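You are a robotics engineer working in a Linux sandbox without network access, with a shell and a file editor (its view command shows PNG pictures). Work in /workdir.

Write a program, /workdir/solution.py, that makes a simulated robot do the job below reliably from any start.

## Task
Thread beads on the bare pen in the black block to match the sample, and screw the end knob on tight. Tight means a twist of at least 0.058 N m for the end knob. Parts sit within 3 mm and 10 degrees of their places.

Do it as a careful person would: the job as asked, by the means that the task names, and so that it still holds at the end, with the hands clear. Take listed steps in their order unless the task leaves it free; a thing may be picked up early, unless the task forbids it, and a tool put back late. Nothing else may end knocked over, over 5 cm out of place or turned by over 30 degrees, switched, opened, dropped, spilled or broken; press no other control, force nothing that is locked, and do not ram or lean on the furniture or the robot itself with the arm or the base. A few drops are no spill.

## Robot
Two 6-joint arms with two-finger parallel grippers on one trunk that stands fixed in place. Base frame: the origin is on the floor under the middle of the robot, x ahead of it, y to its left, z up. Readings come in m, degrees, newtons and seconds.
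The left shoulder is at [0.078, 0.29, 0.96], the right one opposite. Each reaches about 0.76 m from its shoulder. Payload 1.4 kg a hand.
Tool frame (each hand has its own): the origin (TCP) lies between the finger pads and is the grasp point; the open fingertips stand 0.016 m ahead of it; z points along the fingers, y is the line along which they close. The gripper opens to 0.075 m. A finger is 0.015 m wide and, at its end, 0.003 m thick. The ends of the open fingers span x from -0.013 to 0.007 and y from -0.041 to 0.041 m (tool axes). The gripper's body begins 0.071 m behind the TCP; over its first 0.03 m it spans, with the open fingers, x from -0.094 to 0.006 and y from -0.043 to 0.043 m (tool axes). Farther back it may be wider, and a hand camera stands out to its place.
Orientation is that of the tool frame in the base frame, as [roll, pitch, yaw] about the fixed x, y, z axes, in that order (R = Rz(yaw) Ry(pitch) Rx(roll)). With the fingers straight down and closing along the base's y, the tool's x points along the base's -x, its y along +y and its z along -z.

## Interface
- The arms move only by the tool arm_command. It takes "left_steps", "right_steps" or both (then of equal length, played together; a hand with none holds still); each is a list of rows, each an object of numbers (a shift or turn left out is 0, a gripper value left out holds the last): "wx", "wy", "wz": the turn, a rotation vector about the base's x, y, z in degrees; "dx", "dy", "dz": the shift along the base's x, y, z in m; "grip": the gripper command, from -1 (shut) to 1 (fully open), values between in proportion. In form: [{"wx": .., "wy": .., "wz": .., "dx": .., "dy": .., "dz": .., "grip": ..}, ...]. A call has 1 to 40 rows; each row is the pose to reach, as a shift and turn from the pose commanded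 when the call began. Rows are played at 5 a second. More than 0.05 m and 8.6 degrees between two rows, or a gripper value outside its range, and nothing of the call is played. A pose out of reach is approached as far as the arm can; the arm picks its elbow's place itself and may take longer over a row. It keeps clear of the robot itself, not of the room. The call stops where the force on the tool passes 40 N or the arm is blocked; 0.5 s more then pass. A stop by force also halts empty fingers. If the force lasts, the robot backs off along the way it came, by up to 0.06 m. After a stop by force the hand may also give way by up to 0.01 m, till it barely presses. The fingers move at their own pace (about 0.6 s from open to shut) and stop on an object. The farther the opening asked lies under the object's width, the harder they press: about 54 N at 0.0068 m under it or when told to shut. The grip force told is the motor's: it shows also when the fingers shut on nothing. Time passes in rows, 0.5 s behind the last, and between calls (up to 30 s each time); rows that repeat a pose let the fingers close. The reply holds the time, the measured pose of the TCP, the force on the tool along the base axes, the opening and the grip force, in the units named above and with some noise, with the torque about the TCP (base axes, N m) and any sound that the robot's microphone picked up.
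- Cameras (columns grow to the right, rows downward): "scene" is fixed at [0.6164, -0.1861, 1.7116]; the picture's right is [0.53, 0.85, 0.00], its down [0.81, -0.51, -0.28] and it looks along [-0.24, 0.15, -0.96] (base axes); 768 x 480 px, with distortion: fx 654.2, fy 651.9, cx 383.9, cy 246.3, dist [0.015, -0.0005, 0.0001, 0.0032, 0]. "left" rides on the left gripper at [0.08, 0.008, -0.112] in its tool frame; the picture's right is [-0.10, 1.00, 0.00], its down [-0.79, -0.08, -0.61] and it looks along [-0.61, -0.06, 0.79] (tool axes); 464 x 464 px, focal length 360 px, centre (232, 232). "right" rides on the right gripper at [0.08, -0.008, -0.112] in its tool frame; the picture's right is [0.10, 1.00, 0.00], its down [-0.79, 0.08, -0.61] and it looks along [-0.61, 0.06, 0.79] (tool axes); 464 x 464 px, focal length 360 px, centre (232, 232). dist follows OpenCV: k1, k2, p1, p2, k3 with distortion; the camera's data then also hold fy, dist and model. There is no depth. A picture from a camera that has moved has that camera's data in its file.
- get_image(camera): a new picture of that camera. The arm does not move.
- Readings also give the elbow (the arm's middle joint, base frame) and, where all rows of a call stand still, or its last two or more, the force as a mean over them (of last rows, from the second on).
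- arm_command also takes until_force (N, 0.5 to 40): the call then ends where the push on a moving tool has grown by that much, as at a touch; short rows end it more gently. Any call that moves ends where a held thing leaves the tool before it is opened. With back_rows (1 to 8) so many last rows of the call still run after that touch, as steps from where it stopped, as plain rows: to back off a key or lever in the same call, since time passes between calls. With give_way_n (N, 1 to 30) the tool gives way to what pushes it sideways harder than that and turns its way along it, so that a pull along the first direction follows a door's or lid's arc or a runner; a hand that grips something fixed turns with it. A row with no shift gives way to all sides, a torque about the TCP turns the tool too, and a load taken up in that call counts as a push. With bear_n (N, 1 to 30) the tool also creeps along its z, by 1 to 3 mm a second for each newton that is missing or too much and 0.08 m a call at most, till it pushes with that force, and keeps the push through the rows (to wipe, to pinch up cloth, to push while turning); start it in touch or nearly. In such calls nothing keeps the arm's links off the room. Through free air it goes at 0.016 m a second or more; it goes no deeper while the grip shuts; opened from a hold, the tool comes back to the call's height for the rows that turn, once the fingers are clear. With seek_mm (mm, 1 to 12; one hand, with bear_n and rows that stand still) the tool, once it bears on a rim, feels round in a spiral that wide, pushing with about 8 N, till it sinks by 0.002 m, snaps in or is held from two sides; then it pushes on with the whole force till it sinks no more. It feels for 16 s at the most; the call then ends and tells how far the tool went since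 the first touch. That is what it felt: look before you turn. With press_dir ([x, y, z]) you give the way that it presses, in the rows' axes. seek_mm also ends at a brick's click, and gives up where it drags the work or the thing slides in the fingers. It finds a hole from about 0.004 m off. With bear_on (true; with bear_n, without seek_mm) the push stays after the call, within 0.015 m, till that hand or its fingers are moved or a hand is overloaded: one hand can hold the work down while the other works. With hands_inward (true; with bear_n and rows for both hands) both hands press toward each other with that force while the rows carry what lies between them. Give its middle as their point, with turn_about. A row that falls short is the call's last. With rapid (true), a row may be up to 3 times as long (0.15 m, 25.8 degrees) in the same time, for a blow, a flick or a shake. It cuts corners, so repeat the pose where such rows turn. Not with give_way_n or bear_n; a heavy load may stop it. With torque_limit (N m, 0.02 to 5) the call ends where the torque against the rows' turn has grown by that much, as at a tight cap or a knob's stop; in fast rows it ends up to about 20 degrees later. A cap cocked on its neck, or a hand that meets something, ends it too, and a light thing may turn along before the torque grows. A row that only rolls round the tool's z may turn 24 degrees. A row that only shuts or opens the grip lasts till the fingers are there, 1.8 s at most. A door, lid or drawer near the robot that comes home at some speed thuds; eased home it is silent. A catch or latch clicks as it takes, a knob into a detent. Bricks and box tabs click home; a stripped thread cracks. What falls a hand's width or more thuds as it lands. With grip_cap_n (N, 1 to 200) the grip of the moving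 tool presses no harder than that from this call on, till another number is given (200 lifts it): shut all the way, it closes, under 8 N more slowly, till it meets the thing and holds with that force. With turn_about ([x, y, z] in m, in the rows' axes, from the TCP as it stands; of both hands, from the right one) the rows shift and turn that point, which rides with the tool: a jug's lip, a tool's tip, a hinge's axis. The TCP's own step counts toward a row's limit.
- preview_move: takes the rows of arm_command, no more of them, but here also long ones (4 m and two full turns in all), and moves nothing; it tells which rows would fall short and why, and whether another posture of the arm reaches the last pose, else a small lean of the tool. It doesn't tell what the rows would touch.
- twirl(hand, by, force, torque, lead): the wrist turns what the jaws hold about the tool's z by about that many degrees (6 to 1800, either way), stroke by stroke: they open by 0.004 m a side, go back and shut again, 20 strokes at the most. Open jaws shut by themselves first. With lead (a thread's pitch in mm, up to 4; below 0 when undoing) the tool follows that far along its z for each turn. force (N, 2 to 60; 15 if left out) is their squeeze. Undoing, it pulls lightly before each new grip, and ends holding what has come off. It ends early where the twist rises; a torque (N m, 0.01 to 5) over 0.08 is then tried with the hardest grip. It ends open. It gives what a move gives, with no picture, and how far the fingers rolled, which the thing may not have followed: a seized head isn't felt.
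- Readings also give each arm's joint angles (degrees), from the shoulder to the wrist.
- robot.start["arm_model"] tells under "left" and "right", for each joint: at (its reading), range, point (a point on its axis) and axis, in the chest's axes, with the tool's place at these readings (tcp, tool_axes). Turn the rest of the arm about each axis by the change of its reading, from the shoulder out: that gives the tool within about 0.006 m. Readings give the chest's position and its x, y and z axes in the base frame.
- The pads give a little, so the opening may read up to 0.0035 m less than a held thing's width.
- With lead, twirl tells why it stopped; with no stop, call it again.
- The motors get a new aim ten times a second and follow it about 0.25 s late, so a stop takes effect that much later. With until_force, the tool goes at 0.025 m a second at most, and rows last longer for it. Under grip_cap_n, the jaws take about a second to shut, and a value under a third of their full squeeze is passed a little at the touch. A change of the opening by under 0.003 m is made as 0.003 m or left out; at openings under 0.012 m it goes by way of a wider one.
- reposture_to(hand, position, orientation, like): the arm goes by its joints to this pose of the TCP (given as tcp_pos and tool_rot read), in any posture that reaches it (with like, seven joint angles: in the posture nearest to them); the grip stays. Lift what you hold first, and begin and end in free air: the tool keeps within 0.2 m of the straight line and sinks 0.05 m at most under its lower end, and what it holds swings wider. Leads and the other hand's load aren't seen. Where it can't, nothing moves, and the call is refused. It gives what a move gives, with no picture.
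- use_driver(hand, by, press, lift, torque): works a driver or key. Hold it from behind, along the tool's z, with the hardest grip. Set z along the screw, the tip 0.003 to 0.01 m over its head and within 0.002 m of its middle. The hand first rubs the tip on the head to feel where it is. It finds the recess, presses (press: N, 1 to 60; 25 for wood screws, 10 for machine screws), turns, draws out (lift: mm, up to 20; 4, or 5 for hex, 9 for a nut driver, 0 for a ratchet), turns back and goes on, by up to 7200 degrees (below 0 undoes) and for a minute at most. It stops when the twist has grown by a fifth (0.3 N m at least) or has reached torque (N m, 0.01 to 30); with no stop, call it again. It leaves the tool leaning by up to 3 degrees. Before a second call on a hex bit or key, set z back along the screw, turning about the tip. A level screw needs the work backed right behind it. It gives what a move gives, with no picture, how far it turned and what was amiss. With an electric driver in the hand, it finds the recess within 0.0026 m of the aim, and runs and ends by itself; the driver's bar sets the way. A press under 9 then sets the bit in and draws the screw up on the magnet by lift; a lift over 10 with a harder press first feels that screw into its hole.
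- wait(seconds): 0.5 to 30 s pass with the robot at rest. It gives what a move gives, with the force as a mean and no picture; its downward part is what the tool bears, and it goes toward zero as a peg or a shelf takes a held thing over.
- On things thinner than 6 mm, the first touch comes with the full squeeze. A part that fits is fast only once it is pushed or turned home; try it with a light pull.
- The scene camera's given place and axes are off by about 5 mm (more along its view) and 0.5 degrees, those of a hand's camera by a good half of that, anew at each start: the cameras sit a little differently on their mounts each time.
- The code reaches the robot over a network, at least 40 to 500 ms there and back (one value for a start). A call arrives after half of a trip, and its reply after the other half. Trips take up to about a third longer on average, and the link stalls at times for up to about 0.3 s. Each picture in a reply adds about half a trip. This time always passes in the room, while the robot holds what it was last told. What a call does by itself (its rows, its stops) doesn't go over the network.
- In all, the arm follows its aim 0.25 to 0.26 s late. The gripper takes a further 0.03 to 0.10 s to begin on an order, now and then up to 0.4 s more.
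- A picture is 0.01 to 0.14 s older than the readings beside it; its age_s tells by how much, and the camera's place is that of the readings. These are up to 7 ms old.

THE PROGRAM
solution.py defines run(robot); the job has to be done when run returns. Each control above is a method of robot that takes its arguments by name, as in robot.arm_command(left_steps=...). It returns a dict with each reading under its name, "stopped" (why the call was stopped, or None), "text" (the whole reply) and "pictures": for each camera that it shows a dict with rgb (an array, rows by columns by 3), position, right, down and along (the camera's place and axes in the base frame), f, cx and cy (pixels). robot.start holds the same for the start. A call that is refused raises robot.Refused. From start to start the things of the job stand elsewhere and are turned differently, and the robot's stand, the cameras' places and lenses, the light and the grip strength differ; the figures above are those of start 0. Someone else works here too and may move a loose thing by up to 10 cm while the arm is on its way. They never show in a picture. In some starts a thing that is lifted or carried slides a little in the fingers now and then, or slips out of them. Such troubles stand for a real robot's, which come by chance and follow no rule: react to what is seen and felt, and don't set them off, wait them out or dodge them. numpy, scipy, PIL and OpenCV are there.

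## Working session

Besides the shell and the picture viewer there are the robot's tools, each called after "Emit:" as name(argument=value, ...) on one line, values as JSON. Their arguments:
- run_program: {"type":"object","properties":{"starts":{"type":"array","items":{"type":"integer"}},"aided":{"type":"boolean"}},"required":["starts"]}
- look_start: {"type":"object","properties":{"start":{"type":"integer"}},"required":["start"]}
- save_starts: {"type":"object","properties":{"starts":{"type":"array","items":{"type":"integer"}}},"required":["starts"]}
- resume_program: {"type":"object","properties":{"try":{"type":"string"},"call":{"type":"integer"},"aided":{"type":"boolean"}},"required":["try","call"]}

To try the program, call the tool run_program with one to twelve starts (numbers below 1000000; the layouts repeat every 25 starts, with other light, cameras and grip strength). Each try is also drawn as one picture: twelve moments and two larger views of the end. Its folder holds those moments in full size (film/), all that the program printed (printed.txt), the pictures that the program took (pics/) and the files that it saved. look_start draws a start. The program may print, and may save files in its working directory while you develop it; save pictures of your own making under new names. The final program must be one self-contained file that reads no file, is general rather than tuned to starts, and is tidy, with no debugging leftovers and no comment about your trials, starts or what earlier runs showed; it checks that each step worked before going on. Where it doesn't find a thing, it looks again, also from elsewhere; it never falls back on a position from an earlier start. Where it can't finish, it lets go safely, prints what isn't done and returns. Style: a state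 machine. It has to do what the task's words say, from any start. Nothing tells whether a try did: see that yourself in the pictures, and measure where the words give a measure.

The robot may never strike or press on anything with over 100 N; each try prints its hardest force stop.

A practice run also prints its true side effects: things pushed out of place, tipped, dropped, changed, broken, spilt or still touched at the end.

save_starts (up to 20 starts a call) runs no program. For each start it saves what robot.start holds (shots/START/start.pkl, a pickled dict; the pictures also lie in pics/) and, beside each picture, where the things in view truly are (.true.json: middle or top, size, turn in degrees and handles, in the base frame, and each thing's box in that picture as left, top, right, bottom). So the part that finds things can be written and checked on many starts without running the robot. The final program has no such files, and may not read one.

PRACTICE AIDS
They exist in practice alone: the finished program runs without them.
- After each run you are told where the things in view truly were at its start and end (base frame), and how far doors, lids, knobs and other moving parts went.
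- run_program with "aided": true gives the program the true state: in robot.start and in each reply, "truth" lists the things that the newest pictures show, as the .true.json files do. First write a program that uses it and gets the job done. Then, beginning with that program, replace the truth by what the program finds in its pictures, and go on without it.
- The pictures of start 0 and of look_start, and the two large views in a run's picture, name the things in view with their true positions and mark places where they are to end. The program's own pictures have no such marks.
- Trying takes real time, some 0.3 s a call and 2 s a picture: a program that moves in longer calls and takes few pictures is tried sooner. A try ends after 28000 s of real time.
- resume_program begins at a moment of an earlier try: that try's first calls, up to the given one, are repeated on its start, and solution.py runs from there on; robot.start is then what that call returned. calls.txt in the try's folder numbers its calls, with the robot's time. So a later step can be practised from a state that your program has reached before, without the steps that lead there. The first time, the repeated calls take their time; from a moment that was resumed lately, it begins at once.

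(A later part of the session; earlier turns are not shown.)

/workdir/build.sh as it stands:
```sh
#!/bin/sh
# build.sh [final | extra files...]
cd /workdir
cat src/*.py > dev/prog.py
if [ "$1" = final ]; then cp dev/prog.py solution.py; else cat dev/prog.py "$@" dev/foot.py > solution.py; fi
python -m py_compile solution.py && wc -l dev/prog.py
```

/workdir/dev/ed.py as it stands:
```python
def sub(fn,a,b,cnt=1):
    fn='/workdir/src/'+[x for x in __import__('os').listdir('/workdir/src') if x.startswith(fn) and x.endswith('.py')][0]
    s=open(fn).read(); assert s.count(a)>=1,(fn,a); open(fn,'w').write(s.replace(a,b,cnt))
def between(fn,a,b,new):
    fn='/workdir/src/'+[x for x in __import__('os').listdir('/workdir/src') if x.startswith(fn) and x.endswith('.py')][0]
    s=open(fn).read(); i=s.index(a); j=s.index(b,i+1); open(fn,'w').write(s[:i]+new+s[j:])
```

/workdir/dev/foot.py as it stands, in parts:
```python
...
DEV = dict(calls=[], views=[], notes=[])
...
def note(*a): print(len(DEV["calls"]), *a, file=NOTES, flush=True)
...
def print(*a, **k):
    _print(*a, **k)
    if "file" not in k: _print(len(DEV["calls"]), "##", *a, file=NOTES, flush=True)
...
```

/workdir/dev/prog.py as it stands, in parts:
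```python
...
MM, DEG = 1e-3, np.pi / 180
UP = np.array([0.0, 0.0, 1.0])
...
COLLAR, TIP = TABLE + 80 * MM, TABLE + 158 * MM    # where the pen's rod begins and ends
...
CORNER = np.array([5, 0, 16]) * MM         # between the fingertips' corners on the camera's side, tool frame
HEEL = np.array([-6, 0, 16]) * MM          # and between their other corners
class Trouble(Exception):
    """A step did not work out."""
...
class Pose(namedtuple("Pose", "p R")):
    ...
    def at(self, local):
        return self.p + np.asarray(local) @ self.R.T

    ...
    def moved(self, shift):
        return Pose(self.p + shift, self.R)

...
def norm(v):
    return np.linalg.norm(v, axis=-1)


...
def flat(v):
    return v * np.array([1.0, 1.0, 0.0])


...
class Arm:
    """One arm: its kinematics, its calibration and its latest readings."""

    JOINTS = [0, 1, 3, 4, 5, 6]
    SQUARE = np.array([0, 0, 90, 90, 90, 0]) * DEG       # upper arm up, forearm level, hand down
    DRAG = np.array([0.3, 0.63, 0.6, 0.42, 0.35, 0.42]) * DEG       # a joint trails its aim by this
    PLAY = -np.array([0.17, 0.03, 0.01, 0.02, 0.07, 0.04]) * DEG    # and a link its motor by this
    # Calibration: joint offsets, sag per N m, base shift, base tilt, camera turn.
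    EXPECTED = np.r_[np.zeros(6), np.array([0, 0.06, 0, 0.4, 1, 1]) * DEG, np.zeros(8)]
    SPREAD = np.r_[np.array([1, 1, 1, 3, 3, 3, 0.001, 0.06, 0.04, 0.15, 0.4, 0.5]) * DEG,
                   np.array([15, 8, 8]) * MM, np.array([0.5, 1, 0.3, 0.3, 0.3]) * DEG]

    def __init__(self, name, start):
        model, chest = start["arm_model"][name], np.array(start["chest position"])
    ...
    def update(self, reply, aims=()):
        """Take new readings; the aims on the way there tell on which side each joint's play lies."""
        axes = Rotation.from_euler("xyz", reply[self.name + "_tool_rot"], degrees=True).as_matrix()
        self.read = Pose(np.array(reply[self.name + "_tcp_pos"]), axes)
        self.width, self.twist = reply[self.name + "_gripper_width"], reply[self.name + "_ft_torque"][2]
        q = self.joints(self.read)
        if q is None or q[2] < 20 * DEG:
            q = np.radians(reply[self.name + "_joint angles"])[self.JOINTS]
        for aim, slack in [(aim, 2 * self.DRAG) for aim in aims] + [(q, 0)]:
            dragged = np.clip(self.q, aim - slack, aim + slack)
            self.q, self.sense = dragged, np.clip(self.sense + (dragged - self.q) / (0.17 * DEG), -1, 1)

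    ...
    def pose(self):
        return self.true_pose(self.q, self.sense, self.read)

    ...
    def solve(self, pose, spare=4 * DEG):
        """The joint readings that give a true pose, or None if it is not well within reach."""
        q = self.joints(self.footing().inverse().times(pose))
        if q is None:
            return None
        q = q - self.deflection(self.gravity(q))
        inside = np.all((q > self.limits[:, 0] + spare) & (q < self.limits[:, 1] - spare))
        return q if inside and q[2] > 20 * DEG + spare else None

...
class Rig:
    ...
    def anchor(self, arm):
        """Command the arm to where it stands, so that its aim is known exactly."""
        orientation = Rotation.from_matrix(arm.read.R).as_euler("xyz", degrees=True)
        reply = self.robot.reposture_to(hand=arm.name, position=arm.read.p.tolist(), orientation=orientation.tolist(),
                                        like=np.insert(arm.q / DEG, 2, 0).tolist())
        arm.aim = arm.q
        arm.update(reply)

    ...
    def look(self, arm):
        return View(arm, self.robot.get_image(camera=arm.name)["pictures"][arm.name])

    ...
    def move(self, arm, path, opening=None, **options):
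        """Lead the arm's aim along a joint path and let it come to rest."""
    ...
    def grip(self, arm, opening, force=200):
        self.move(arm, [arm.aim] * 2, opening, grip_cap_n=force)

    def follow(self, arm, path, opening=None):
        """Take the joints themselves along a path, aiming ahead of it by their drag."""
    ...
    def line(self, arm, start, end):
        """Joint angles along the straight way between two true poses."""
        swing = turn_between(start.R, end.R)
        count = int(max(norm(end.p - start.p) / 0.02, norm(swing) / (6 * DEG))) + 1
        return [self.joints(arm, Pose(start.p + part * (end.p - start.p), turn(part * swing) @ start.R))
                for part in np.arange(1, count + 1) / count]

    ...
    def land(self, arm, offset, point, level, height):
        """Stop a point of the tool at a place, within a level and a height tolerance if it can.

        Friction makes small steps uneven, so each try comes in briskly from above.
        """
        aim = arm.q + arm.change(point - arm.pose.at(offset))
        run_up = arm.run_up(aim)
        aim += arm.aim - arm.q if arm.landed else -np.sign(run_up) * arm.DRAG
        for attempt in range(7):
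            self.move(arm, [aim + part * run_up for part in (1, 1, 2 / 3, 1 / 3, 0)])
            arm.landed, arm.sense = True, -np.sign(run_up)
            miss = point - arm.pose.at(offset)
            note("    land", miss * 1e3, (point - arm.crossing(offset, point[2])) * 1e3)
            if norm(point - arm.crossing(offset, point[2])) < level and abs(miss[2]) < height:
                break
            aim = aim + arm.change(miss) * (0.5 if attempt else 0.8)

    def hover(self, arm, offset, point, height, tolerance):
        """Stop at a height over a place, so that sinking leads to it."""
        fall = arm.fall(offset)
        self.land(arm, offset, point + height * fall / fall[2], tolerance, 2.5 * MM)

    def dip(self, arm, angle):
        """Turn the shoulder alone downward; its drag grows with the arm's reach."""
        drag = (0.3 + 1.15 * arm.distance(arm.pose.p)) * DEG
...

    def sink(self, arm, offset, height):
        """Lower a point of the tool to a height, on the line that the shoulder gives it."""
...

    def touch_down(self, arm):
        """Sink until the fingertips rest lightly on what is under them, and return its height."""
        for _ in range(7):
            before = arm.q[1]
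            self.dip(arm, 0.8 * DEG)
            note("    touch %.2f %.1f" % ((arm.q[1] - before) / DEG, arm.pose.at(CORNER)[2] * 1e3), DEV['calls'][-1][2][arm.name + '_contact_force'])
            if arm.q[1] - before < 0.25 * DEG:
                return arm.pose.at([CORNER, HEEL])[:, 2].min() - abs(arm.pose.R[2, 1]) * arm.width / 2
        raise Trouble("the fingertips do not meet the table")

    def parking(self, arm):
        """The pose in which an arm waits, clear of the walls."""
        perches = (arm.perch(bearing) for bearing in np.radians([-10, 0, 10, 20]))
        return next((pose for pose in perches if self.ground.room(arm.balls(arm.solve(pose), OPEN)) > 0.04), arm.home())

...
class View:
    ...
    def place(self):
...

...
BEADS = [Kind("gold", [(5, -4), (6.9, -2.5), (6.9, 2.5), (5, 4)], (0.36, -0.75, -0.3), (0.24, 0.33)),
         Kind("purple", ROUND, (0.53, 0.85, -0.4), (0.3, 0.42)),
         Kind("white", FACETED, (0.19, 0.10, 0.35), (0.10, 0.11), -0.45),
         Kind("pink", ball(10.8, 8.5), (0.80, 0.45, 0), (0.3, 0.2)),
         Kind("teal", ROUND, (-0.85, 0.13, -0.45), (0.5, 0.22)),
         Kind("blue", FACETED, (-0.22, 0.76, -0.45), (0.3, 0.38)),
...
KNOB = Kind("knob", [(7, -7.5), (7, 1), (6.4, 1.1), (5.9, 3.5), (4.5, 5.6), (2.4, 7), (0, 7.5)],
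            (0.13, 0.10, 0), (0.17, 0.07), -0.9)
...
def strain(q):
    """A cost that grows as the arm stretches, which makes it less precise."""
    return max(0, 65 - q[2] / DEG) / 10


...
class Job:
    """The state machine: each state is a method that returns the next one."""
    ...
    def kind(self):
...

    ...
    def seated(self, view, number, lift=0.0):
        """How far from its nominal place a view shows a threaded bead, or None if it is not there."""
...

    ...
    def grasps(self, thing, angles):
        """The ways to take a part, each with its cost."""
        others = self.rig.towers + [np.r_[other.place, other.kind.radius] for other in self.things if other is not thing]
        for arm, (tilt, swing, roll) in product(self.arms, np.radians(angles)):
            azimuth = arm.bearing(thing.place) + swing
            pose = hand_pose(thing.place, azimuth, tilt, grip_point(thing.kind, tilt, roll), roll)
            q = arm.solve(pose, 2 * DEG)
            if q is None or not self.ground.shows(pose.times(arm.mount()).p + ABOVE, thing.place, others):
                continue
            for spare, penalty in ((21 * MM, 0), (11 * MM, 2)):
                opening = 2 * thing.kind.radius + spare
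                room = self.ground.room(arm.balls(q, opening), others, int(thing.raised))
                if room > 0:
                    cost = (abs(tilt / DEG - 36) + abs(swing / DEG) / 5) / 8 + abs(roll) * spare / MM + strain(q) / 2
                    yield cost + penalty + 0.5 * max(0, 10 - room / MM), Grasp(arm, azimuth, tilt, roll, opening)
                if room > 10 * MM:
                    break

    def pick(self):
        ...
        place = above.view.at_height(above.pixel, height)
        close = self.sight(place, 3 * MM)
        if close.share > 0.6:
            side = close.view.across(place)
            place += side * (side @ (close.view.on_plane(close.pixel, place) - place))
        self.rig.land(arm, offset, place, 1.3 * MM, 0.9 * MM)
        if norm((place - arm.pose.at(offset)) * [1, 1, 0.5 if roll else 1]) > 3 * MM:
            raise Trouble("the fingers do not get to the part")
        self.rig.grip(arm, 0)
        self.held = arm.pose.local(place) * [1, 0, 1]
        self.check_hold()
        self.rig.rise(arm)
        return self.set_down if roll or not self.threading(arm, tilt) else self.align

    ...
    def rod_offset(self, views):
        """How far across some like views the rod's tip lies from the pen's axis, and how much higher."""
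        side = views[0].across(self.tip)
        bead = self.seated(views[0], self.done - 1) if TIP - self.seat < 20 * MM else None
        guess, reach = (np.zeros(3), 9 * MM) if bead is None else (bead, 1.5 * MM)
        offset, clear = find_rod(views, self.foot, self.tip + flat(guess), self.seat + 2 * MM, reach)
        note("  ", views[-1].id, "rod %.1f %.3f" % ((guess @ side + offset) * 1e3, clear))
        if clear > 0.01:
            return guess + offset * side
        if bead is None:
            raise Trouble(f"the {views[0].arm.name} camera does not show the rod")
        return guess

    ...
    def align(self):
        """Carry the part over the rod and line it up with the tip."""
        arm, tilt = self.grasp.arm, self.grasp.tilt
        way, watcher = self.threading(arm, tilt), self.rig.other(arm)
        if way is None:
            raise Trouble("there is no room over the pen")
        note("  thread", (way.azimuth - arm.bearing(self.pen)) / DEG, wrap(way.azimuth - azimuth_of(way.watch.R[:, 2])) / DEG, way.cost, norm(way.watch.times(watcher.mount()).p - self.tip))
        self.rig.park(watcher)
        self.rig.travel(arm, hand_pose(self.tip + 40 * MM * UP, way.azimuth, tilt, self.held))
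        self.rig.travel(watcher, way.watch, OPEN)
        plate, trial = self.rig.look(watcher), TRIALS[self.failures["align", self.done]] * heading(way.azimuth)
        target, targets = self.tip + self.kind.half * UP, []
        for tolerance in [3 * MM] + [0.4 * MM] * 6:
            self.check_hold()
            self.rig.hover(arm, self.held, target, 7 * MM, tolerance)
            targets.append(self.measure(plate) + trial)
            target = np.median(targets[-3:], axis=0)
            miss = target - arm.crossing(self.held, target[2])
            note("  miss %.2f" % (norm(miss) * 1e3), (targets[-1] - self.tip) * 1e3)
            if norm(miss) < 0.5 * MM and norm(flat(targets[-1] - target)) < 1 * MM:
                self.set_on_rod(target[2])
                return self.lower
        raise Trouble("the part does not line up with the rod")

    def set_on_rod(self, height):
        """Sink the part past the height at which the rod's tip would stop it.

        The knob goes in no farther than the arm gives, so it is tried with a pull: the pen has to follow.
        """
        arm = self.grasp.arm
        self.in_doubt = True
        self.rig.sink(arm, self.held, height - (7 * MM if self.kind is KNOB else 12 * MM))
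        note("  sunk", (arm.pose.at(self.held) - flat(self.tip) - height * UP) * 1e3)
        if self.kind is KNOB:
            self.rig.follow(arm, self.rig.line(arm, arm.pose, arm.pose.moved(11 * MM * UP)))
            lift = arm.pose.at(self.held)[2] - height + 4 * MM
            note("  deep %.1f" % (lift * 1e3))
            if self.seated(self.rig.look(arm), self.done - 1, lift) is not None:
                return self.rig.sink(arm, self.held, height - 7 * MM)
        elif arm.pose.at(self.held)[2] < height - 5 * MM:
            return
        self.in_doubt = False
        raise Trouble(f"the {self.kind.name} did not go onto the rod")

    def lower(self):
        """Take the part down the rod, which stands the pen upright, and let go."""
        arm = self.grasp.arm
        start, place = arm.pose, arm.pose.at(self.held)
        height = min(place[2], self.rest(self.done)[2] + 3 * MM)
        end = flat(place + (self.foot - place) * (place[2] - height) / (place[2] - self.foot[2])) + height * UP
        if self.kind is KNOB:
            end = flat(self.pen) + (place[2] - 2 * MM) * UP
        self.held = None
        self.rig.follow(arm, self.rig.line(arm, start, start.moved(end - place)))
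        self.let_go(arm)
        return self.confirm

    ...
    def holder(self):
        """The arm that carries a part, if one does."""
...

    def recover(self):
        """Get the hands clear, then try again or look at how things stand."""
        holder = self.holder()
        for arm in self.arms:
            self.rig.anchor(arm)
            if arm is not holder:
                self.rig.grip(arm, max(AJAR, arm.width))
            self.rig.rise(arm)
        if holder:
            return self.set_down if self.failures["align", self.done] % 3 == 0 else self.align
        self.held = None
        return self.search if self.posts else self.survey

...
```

```bash
cd /workdir; awk '$1>=300 && $1<=440' runs/035_start148/notes.txt | grep -E "seated|rod " | cut -c1-100 | sed 's/  */ /g' | awk '{printf "%s | ",$0} END{print "\n"}' | cut -c1-2600; cd dev; cat w18.py; python w18.py 035_start148 90,91,92,95,101,102,108,121 R60 2>&1 | tail -2
```

```text
308 seated 90 gold [-2.5 -0.7 -1.1] 0.83 | 308 92 rod -2.4 0.094 | 308 seated 91 gold [-4.8 2.6 2.7] 0.81 | 308 91 rod 5.2 0.134 | 317 seated 90 gold [-2.5 -0.7 -1.1] 0.83 | 317 94 rod -2.4 0.072 | 317 seated 93 gold [-3.2 1.8 1.3] 0.93 | 317 93 rod 2.5 0.090 | 326 seated 90 gold [-2.5 -0.7 -1.1] 0.83 | 326 96 rod -1.8 0.074 | 326 seated 95 gold [-6.5 3.7 7.9] 0.62 | 326 95 rod 8.0 0.053 | 335 seated 90 gold [-2.5 -0.7 -1.1] 0.83 | 335 98 rod -2.1 0.049 | 335 seated 97 gold [ 8. -4.9 -7.8] 0.00 | 335 97 rod 0.9 0.025 | 344 seated 90 gold [-2.5 -0.7 -1.1] 0.83 | 344 100 rod -2.2 0.055 | 344 seated 99 gold [-2.4 1.4 7.2] 0.33 | 344 99 rod 8.6 0.044 | 353 seated 90 gold [-2.5 -0.7 -1.1] 0.83 | 353 102 rod -2.4 0.045 | 353 seated 101 gold [ 6.1 -3.8 -6.7] 0.00 | 353 101 rod -9.0 0.036 | 362 seated 90 gold [-2.5 -0.7 -1.1] 0.83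 | 362 104 rod -2.3 0.069 | 362 seated 103 gold [ 3.2 -1.8 8.8] 0.54 | 362 103 rod 6.5 0.048 | 374 seated 105 gold [ -8.4 -2.1 -11.2] 0.00 | 374 107 rod -7.1 0.050 | 374 seated 106 gold [-0.2 0.1 7.5] 0.33 | 374 106 rod 5.5 0.044 | 383 seated 105 gold [ -8.4 -2.1 -11.2] 0.00 | 383 109 rod -8.8 0.058 | 383 seated 108 gold [ 2.6 -1.5 7.8] 0.36 | 383 108 rod -0.3 0.053 | 392 seated 105 gold [ -8.4 -2.1 -11.2] 0.00 | 392 111 rod -4.2 0.057 | 392 seated 110 gold [-2.7 1.5 0.4] 0.87 | 392 110 rod 3.4 0.115 | 398 seated 105 gold [ -8.4 -2.1 -11.2] 0.00 | 398 113 rod -4.3 0.057 | 398 seated 112 gold [-2.6 1.5 -0.5] 0.85 | 398 112 rod 3.2 0.063 | 407 seated 105 gold [ -8.4 -2.1 -11.2] 0.00 | 407 115 rod -6.7 0.048 | 407 seated 114 gold [-2.3 1.3 0.2] 0.89 | 407 114 rod 1.7 0.098 | 416 seated 105 gold [ -8.4 -2.1 -11.2] 0.00 | 416 117 rod -2.2 0.055 | 416 seated 116 gold [-1.5 0.8 0.4] 1.00 | 416 116 rod 2.2 0.035 | 424 seated 105 gold [ -8.4 -2.1 -11.2] 0.00 | 424 119 rod -4.7 0.065 | 424 seated 118 gold [-2.7 1.5 0. ] 0.89 | 424 118 rod 2.5 0.105 | 437 seated 120 gold [-4.7 -0.8 3.4] 0.97 | 437 122 rod -5.0 0.087 | 437 seated 121 gold [-2.7 1.4 0.2] 0.79 | 437 121 rod 2.7 0.128 | 

from off import *
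import sys
# crops round the pen's tip
ims=[]; R=45
for arg in sys.argv[1:]:
    if arg.startswith('R'): R=int(arg[1:]); continue
    if '_' in arg: D=dev(arg); A=arms_of(D); F=D['fits']; continue
    V=view_of(D,int(arg),A); f=min(F,key=lambda f:abs(f['view']-V.id)); x,y=np.int32(V.project(f['tip']))
    im=cv2.copyMakeBorder(V.rgb,299,299,299,299,0)[299+y-R:299+y+R,299+x-R:299+x+R][::-1,::-1]
    im=cv2.resize(im,(200,200),interpolation=cv2.INTER_CUBIC); ims.append(lab(np.uint8(255*(im/255.)**.75),arg))
sheet(ims,8,'a.png')
                ~~~^^^^^
ValueError: invalid literal for int() with base 10: '90,91,92,95,101,102,108,121'
```

```bash
cd /workdir/dev; python w18.py R70 035_start148 90 92 91 93 95 97 99 101 103 105 107 106 110 120 122 121 2>&1 | tail -2
```

```text
(no output)
```

View /workdir/dev/a.png

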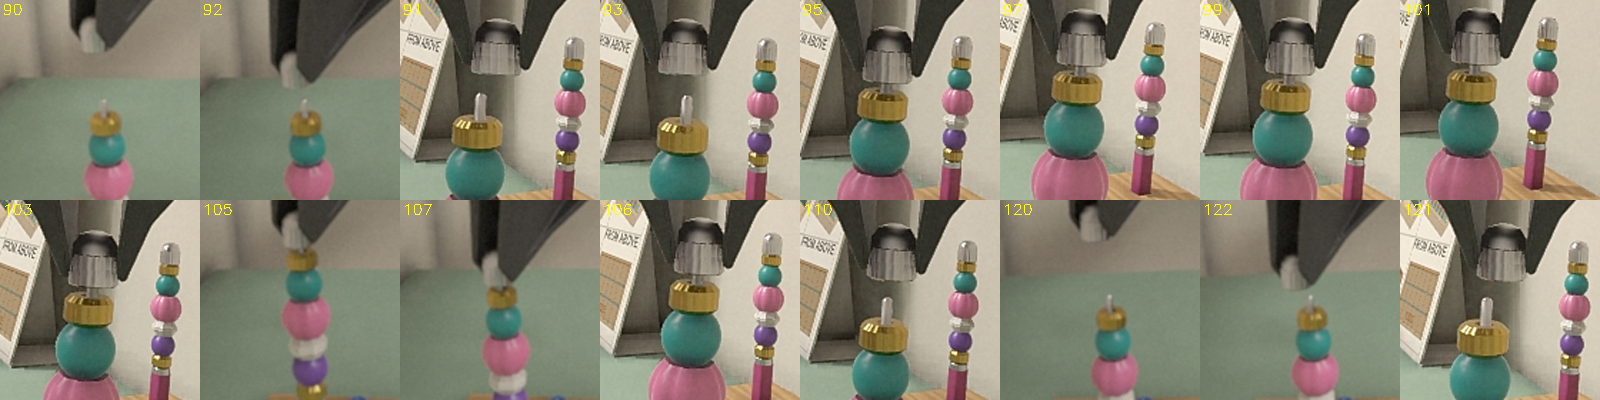

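```bash
cd /workdir; awk '$1>=300 && $1<=327' runs/035_start148/notes.txt | grep -E "land|miss" | cut -c1-100 | sed 's/  */ /g' | awk '{printf "%s | ",$0} END{print "\n"}' | cut -c1-2600; cd dev; cat > w40.py <<'E'
import glob,re,sys,numpy as np
for f in sorted(glob.glob('../runs/03[45]*/notes.txt')):
    on=False; Z=[]; n=0; al=0
    for l in open(f):
        w=l.split()
        if len(w)>1 and w[1]=='thread': on=True; al+=1
        if len(w)>1 and w[1] in('sunk','##'): on=False
        if on and w[1]=='land': Z.append(float(l.split('[')[1].split(']')[0].split()[2]))
    Z=np.array(Z); print(f[8:20],al,len(Z),'mean %.1f sd %.1f max'%(Z.mean(),Z.std()),np.sort(Z)[-4:])
E
python w40.py
```

```text
305 land [ 1.2 -1.6 -4.6] [ 1.5 -1.4 0. ] | 306 land [ 1. -0.9 0.2] [ 1. -1. 0.] | 308 miss 4.21 [-3.6 4.3 7.4] | 309 land [-0.1 -0.5 1.4] [-0.2 -0.6 0. ] | 310 land [-0.9 -0.4 -1. ] [-0.9 -0.3 0. ] | 311 land [ 1. 0.7 -1.2] [1.1 0.8 0. ] | 312 land [-0.1 -0. -3. ] [0.1 0.1 0. ] | 313 land [-0.3 0.4 0.6] [-0.3 0.4 0. ] | 314 land [ 0.3 0.2 -0.5] [0.4 0.2 0. ] | 315 land [0.1 0.5 0.5] [0.1 0.4 0. ] | 317 miss 1.73 [-2.9 -0. 6.1] | 318 land [-1.6 2.7 6.1] [-2. 2.3 0. ] | 319 land [-0.6 1.7 0.1] [-0.6 1.7 0. ] | 320 land [-0.3 1.4 0.2] [-0.3 1.3 0. ] | 321 land [ 0.1 1.1 -1. ] [0.2 1.2 0. ] | 322 land [ 0.1 1. -0.6] [0.1 1.1 0. ] | 323 land [-0.6 0.3 2.6] [-0.8 0.1 0. ] | 324 land [-0.2 0.3 1.4] [-0.3 0.2 0. ] | 326 miss 2.40 [-4.8 7.8 9.5] | 327 land [-0.5 1.1 -1.1] [-0.5 1.2 0. ] | 

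034_start108 7 38 mean 0.0 sd 0.6 max [1.  1.1 1.1 1.6]
034_start110 5 47 mean -0.3 sd 1.3 max [1.7 1.8 2.  2.8]
034_start111 7 74 mean -0.2 sd 1.7 max [2.4 2.6 3.  3.1]
034_start112 7 50 mean 0.2 sd 0.9 max [1.7 1.7 2.2 2.4]
034_start114 7 70 mean -0.0 sd 0.8 max [1.6 1.8 1.8 2.2]
034_start115 7 41 mean 0.1 sd 0.5 max [0.8 1.  1.1 1.2]
034_start116 7 31 mean 0.2 sd 0.7 max [1.1 1.1 1.4 1.6]
034_start118 7 80 mean -0.0 sd 0.9 max [1.2 1.3 1.3 1.8]
034_start122 7 49 mean -0.0 sd 1.1 max [1.4 1.7 2.4 2.5]
034_start124 7 22 mean 0.4 sd 0.5 max [0.8 1.  1.  1.4]
035_start110 5 38 mean -0.3 sd 1.5 max [1.5 2.  2.1 2.6]
035_start126 7 42 mean 0.1 sd 0.8 max [1.4 1.4 1.9 1.9]
035_start127 7 39 mean 0.0 sd 1.0 max [1.3 1.4 1.4 2. ]
035_start129 7 48 mean -0.0 sd 1.1 max [1.5 1.6 1.7 2. ]
035_start134 8 57 mean -0.3 sd 1.2 max [1.5 1.5 2.5 2.5]
035_start135 5 61 mean -0.2 sd 1.8 max [2.3 2.6 3.3 6. ]
035_start136 7 75 mean -0.1 sd 1.7 max [2.1 2.6 2.7 5. ]
035_start137 7 50 mean 0.1 sd 0.7 max [1.1 1.3 1.4 1.7]
035_start141 7 24 mean 0.0 sd 0.6 max [0.5 0.6 0.6 1. ]
035_start142 7 55 mean -0.3 sd 1.5 max [1.6 1.8 2.9 4.8]
035_start144 7 32 mean -0.0 sd 0.6 max [0.6 1.  1.1 1.5]
035_start148 9 152 mean -0.1 sd 2.2 max [4.5 4.9 6.1 8.9]
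```

```bash
cd /workdir/dev; cp -r ../src src_035; cat > e12.py <<'E'
from ed import *
between('c','    def touch_down(self','    def parking','''    def touch_down(self, arm):
        """Sink until the fingertips rest lightly on what is under them, and return its height."""
        def lowest():
            return arm.pose.at([CORNER, HEEL])[:, 2].min() - abs(arm.pose.R[2, 1]) * arm.width / 2

        for _ in range(7):
            shoulder, height = arm.q[1], lowest()
            self.dip(arm, 0.8 * DEG)
            note("    touch %.2f %.1f" % ((arm.q[1] - shoulder) / DEG, lowest() * 1e3), DEV['calls'][-1][2][arm.name + '_contact_force'])
            if arm.q[1] - shoulder < 0.25 * DEG or height - lowest() < 0.5 * MM:
                return lowest()
        raise Trouble("the fingertips do not meet the table")

''')
sub('c','''        for attempt in range(7):
            self.move(arm, [aim + part''','''        for attempt in range(7):
            if aim[2] < arm.STRAIGHT:
                raise Trouble(f"a place is out of the {arm.name} arm's reach")
            self.move(arm, [aim + part''')
sub('b','''    DRAG = np.array''','''    STRAIGHT = 15 * DEG                                  # the elbow of the stretched arm
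    DRAG = np.array''')
sub('b','if q is None or q[2] < 20 * DEG:','if q is None or q[2] < self.STRAIGHT + 5 * DEG:')
sub('b','q[2] > 20 * DEG + spare','q[2] > self.STRAIGHT + 5 * DEG + spare')
sub('g','    return max(0, 65 - q[2] / DEG) / 10\n','    return max(0, 65 - q[2] / DEG) / 10 + max(0, 38 - q[2] / DEG) / 2\n')
sub('g','abs(roll) * spare / MM','2 * abs(roll) * spare / MM')
sub('g','''        self.rig.grip(arm, 0)
        self.held = arm.pose.local''','''        if roll:                        # the lower finger holds an open hand too high
            self.rig.grip(arm, 2 * kind.radius + 3 * MM)
            self.rig.touch_down(arm)
            note("  rolled", (place - arm.pose.at(offset)) * 1e3, arm.width, self.rig.look(arm).id)
        self.rig.grip(arm, 0)
        self.held = arm.pose.local''')
sub('g','''        guess, reach = (np.zeros(3), 9 * MM) if''','''        if bead is None and self.kind is KNOB:
            raise Trouble("the top bead is not in its place")
        guess, reach = (np.zeros(3), 9 * MM) if''')
sub('g','self.rig.hover(arm, self.held, target, 7 * MM, tolerance)','self.rig.hover(arm, self.held, target, 11 * MM if self.kind is KNOB else 7 * MM, tolerance)')
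between('g','    def set_on_rod(self','    def lower','''    def set_on_rod(self, height):
        """Sink the part past the height at which the rod's tip would stop it."""
        arm, knob = self.grasp.arm, self.kind is KNOB
        self.in_doubt = True
        self.rig.sink(arm, self.held, height - (7 * MM if knob else 12 * MM))
        note("  sunk", (arm.pose.at(self.held) - flat(self.tip) - height * UP) * 1e3)
        if not (self.knob_caught(height) if knob else arm.pose.at(self.held)[2] < height - 5 * MM):
            self.in_doubt = False
            raise Trouble(f"the {self.kind.name} did not go onto the rod")

    def knob_caught(self, height):
        """Try the knob with a pull to over the height at which it meets the tip: the pen has to follow."""
        arm = self.grasp.arm
        pull = max(0, height + 8 * MM - arm.pose.at(self.held)[2])
        self.rig.follow(arm, self.rig.line(arm, arm.pose, arm.pose.moved(pull * UP)))
        lift = arm.pose.at(self.held)[2] - height + 4 * MM
        note("  deep %.1f" % (lift * 1e3))
        if self.seated(self.rig.look(arm), self.done - 1, lift) is None:
            return False
        self.rig.sink(arm, self.held, height - 7 * MM)
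        return True

''')
sub('g','''        holder = self.holder()
        for arm in self.arms:
''','''        holder = self.holder()
        if holder and self.kind is KNOB and norm(holder.pose.at(self.held) - self.tip) < 0.03:
            self.rig.anchor(holder)
            if self.knob_caught(TIP + KNOB.half):
                return self.lower
        for arm in self.arms:
''')
E
python e12.py; cat x_noscrew.py; cat > x_far.py <<'E'

_rs = Job.read_sample
def _far(self):
    self.order = [BEADS[i] for i in (0, 1, 2, 3, 4, 0)] + [KNOB]
    T = sorted([t for t in self.things if t.kind is BEADS[0]], key=lambda t: t.place[0])
    self.keep = T[0]
    return self.choose
Job.read_sample = _far
_ch = Job.choose
def _choose(self):
    for t in self.things:
        if t.kind is BEADS[0] and 0.64 < t.place[0] < 0.69 and abs(t.place[1]) < 0.02: t.kind = BEADS[6]
    return _ch(self)
Job.choose = _choose
Job.align = lambda self: self.finish
Job.TRIES = 3
E
cd ..; ./build.sh dev/x_far.py
```

```text
def screw(self): return self.finish
Job.screw = screw
1573 dev/prog.py
```

Emit:
run_program(starts=[110,135,160,185], aided=true)

```text
start 110: the program ran to its end; ended at 523 s after 181 calls; force stops 0; side effects: none; picture: runs/036_start110/film.png
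truly, at the start (base frame, m): gold spacer bead middle [0.733, -0.039, 0.744], turned -95.0 degrees; purple round bead middle [0.38, 0.067, 0.747], turned 104.0 degrees; white faceted bead middle [0.482, 0.04, 0.745], turned -123.0 degrees; pink melon bead middle [0.469, -0.022, 0.748], turned -44.0 degrees; teal round bead middle [0.371, -0.079, 0.747], turned 6.0 degrees; gold spacer bead middle [0.661, 0.0, 0.744], turned -124.0 degrees; end knob middle [0.416, -0.056, 0.748], turned -157.0 degrees; pin board middle [0.529, -0.12, 0.747], turned -90.0 degrees; pin board middle [0.529, 0.14, 0.747], turned -90.0 degrees; blue faceted bead middle [0.555, -0.12, 0.755], turned -90.0 degrees; bare pen middle [0.561, 0.01, 0.822], turned -90.0 degrees; pen block middle [0.561, 0.01, 0.764], turned -90.0 degrees; yellow round bead middle [0.607, 0.14, 0.757], turned -90.0 degrees; sample stand middle [0.605, 0.252, 0.823], turned -51.0 degrees; sliding lid middle [0.516, 0.412, 0.749], turned 0.0 degrees
truly, at the end (base frame, m): gold spacer bead middle [0.756, -0.061, 0.744], turned 15.0 degrees; purple round bead middle [0.38, 0.067, 0.747], turned 104.0 degrees; white faceted bead middle [0.482, 0.04, 0.745], turned -123.0 degrees; pink melon bead middle [0.469, -0.022, 0.748], turned -44.0 degrees; teal round bead middle [0.371, -0.079, 0.747], turned 6.0 degrees; gold spacer bead middle [0.661, 0.0, 0.744], turned -124.0 degrees; end knob middle [0.416, -0.056, 0.748], turned -157.0 degrees
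pick: the fingers do not hold the gold
pick: the fingers do not hold the gold
pick: the fingers do not hold the gold
not done: threading the gold, threading the purple, threading the white, threading the pink, threading the teal, threading the gold, threading the knob, tightening the knob, the check against the sample
calls 181 views 55 real 170 cpu 22 rss 294 (-1, -1) (-1, -1)

start 135: the program ran to its end; ended at 515 s after 179 calls; force stops 0; side effects: none; picture: runs/036_start135/film.png
truly, at the start (base frame, m): gold spacer bead middle [0.734, -0.038, 0.744], turned -95.0 degrees; purple round bead middle [0.38, 0.067, 0.747], turned 104.0 degrees; white faceted bead middle [0.482, 0.04, 0.745], turned -123.0 degrees; pink melon bead middle [0.469, -0.022, 0.748], turned -44.0 degrees; teal round bead middle [0.371, -0.079, 0.747], turned 6.0 degrees; gold spacer bead middle [0.661, 0.0, 0.744], turned -124.0 degrees; end knob middle [0.416, -0.056, 0.748], turned -157.0 degrees; pin board middle [0.529, 0.14, 0.747], turned -90.0 degrees; pin board middle [0.529, -0.12, 0.747], turned -90.0 degrees; bare pen middle [0.561, 0.01, 0.822], turned -90.0 degrees; blue faceted bead middle [0.555, -0.12, 0.755], turned -90.0 degrees; pen block middle [0.561, 0.01, 0.764], turned -90.0 degrees; yellow round bead middle [0.607, 0.14, 0.757], turned -90.0 degrees; sample stand middle [0.605, 0.252, 0.823], turned -50.0 degrees; sliding lid middle [0.516, 0.412, 0.749], turned 0.0 degrees
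truly, at the end (base frame, m): purple round bead middle [0.38, 0.067, 0.747], turned 104.0 degrees; white faceted bead middle [0.482, 0.04, 0.745], turned -123.0 degrees; pink melon bead middle [0.469, -0.022, 0.748], turned -44.0 degrees; teal round bead middle [0.371, -0.079, 0.747], turned 6.0 degrees; end knob middle [0.416, -0.056, 0.748], turned -157.0 degrees
pick: the fingers do not hold the gold
pick: the fingers do not hold the gold
pick: the fingers do not hold the gold
not done: threading the gold, threading the purple, threading the white, threading the pink, threading the teal, threading the gold, threading the knob, tightening the knob, the check against the sample
calls 179 views 55 real 170 cpu 22 rss 295 (-1, -1) (-1, -1)

start 160: the program ran to its end; ended at 454 s after 163 calls; force stops 0; side effects: none; picture: runs/036_start160/film.png
truly, at the start (base frame, m): gold spacer bead middle [0.734, -0.038, 0.744], turned -95.0 degrees; purple round bead middle [0.38, 0.067, 0.747], turned 104.0 degrees; white faceted bead middle [0.482, 0.04, 0.745], turned -123.0 degrees; pink melon bead middle [0.469, -0.022, 0.748], turned -44.0 degrees; teal round bead middle [0.371, -0.079, 0.747], turned 6.0 degrees; gold spacer bead middle [0.661, 0.0, 0.744], turned -124.0 degrees; end knob middle [0.416, -0.056, 0.748], turned -157.0 degrees; pin board middle [0.529, 0.14, 0.747], turned -90.0 degrees; bare pen middle [0.561, 0.01, 0.822], turned -90.0 degrees; pin board middle [0.529, -0.12, 0.747], turned -90.0 degrees; pen block middle [0.561, 0.01, 0.764], turned -90.0 degrees; blue faceted bead middle [0.555, -0.12, 0.755], turned -90.0 degrees; yellow round bead middle [0.607, 0.14, 0.757], turned -90.0 degrees; sample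 stand middle [0.605, 0.252, 0.823], turned -50.0 degrees; sliding lid middle [0.516, 0.412, 0.749], turned 0.0 degrees
truly, at the end (base frame, m): gold spacer bead middle [0.757, -0.052, 0.744], turned -95.0 degrees; purple round bead middle [0.38, 0.067, 0.747], turned 104.0 degrees; white faceted bead middle [0.482, 0.04, 0.745], turned -123.0 degrees; pink melon bead middle [0.469, -0.022, 0.748], turned -44.0 degrees; teal round bead middle [0.371, -0.079, 0.747], turned 6.0 degrees; gold spacer bead middle [0.661, 0.0, 0.744], turned -124.0 degrees; end knob middle [0.416, -0.056, 0.748], turned -157.0 degrees
pick: the fingers do not hold the gold
pick: a place is out of the right arm's reach
pick: the fingers do not hold the gold
not done: threading the gold, threading the purple, threading the white, threading the pink, threading the teal, threading the gold, threading the knob, tightening the knob, the check against the sample
calls 163 views 53 real 153 cpu 22 rss 296 (-1, -1) (-1, -1)

start 185: the program ran to its end; ended at 596 s after 207 calls; force stops 0; side effects: none; picture: runs/036_start185/film.png
truly, at the start (base frame, m): gold spacer bead middle [0.734, -0.038, 0.744], turned -95.0 degrees; purple round bead middle [0.38, 0.067, 0.747], turned 104.0 degrees; white faceted bead middle [0.482, 0.04, 0.745], turned -123.0 degrees; pink melon bead middle [0.469, -0.022, 0.748], turned -44.0 degrees; teal round bead middle [0.371, -0.079, 0.747], turned 6.0 degrees; gold spacer bead middle [0.661, 0.0, 0.744], turned -124.0 degrees; end knob middle [0.416, -0.056, 0.748], turned -157.0 degrees; pin board middle [0.529, -0.12, 0.747], turned -90.0 degrees; blue faceted bead middle [0.555, -0.12, 0.755], turned -90.0 degrees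; bare pen middle [0.561, 0.01, 0.822], turned -90.0 degrees; pin board middle [0.529, 0.14, 0.747], turned -90.0 degrees; pen block middle [0.561, 0.01, 0.764], turned -90.0 degrees; yellow round bead middle [0.607, 0.14, 0.757], turned -90.0 degrees
truly, at the end (base frame, m): gold spacer bead middle [0.757, -0.056, 0.744], turned -98.0 degrees; purple round bead middle [0.38, 0.067, 0.747], turned 104.0 degrees; white faceted bead middle [0.482, 0.04, 0.745], turned -123.0 degrees; pink melon bead middle [0.469, -0.022, 0.748], turned -44.0 degrees; teal round bead middle [0.371, -0.079, 0.747], turned 6.0 degrees; gold spacer bead middle [0.661, 0.0, 0.744], turned -124.0 degrees; end knob middle [0.416, -0.056, 0.748], turned -157.0 degrees
pick: the fingers do not hold the gold
pick: the fingers do not hold the gold
_choose: no gold is in view and within reach
_choose: no gold is in view and within reach
_choose: no gold is in view and within reach
not done: threading the gold, threading the purple, threading the white, threading the pink, threading the teal, threading the gold, threading the knob, tightening the knob, the check against the sample
calls 207 views 72 real 203 cpu 30 rss 295 (-1, -1) (-1, -1)
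```

```bash
cd /workdir; ls; ls runs | tail -20; cat build.sh; wc -l src/*
```

```text
__pycache__
build.sh
dev
pics
runs
shots
solution.py
src
start0
034_start116
034_start118
034_start122
034_start124
035_start110
035_start126
035_start127
035_start129
035_start134
035_start135
035_start136
035_start137
035_start141
035_start142
035_start144
035_start148
036_start110
036_start135
036_start160
036_start185
#!/bin/sh
# build.sh [final | extra files...]
cd /workdir
cat src/*.py > dev/prog.py
if [ "$1" = final ]; then cp dev/prog.py solution.py; else cat dev/prog.py "$@" dev/foot.py > solution.py; fi
python -m py_compile solution.py && wc -l dev/prog.py
  100 src/a_head.py
  194 src/b_arm.py
  180 src/c_rig.py
  335 src/d_view.py
   75 src/e_calibrate.py
   87 src/f_ground.py
  602 src/g_job.py
 1573 total
```

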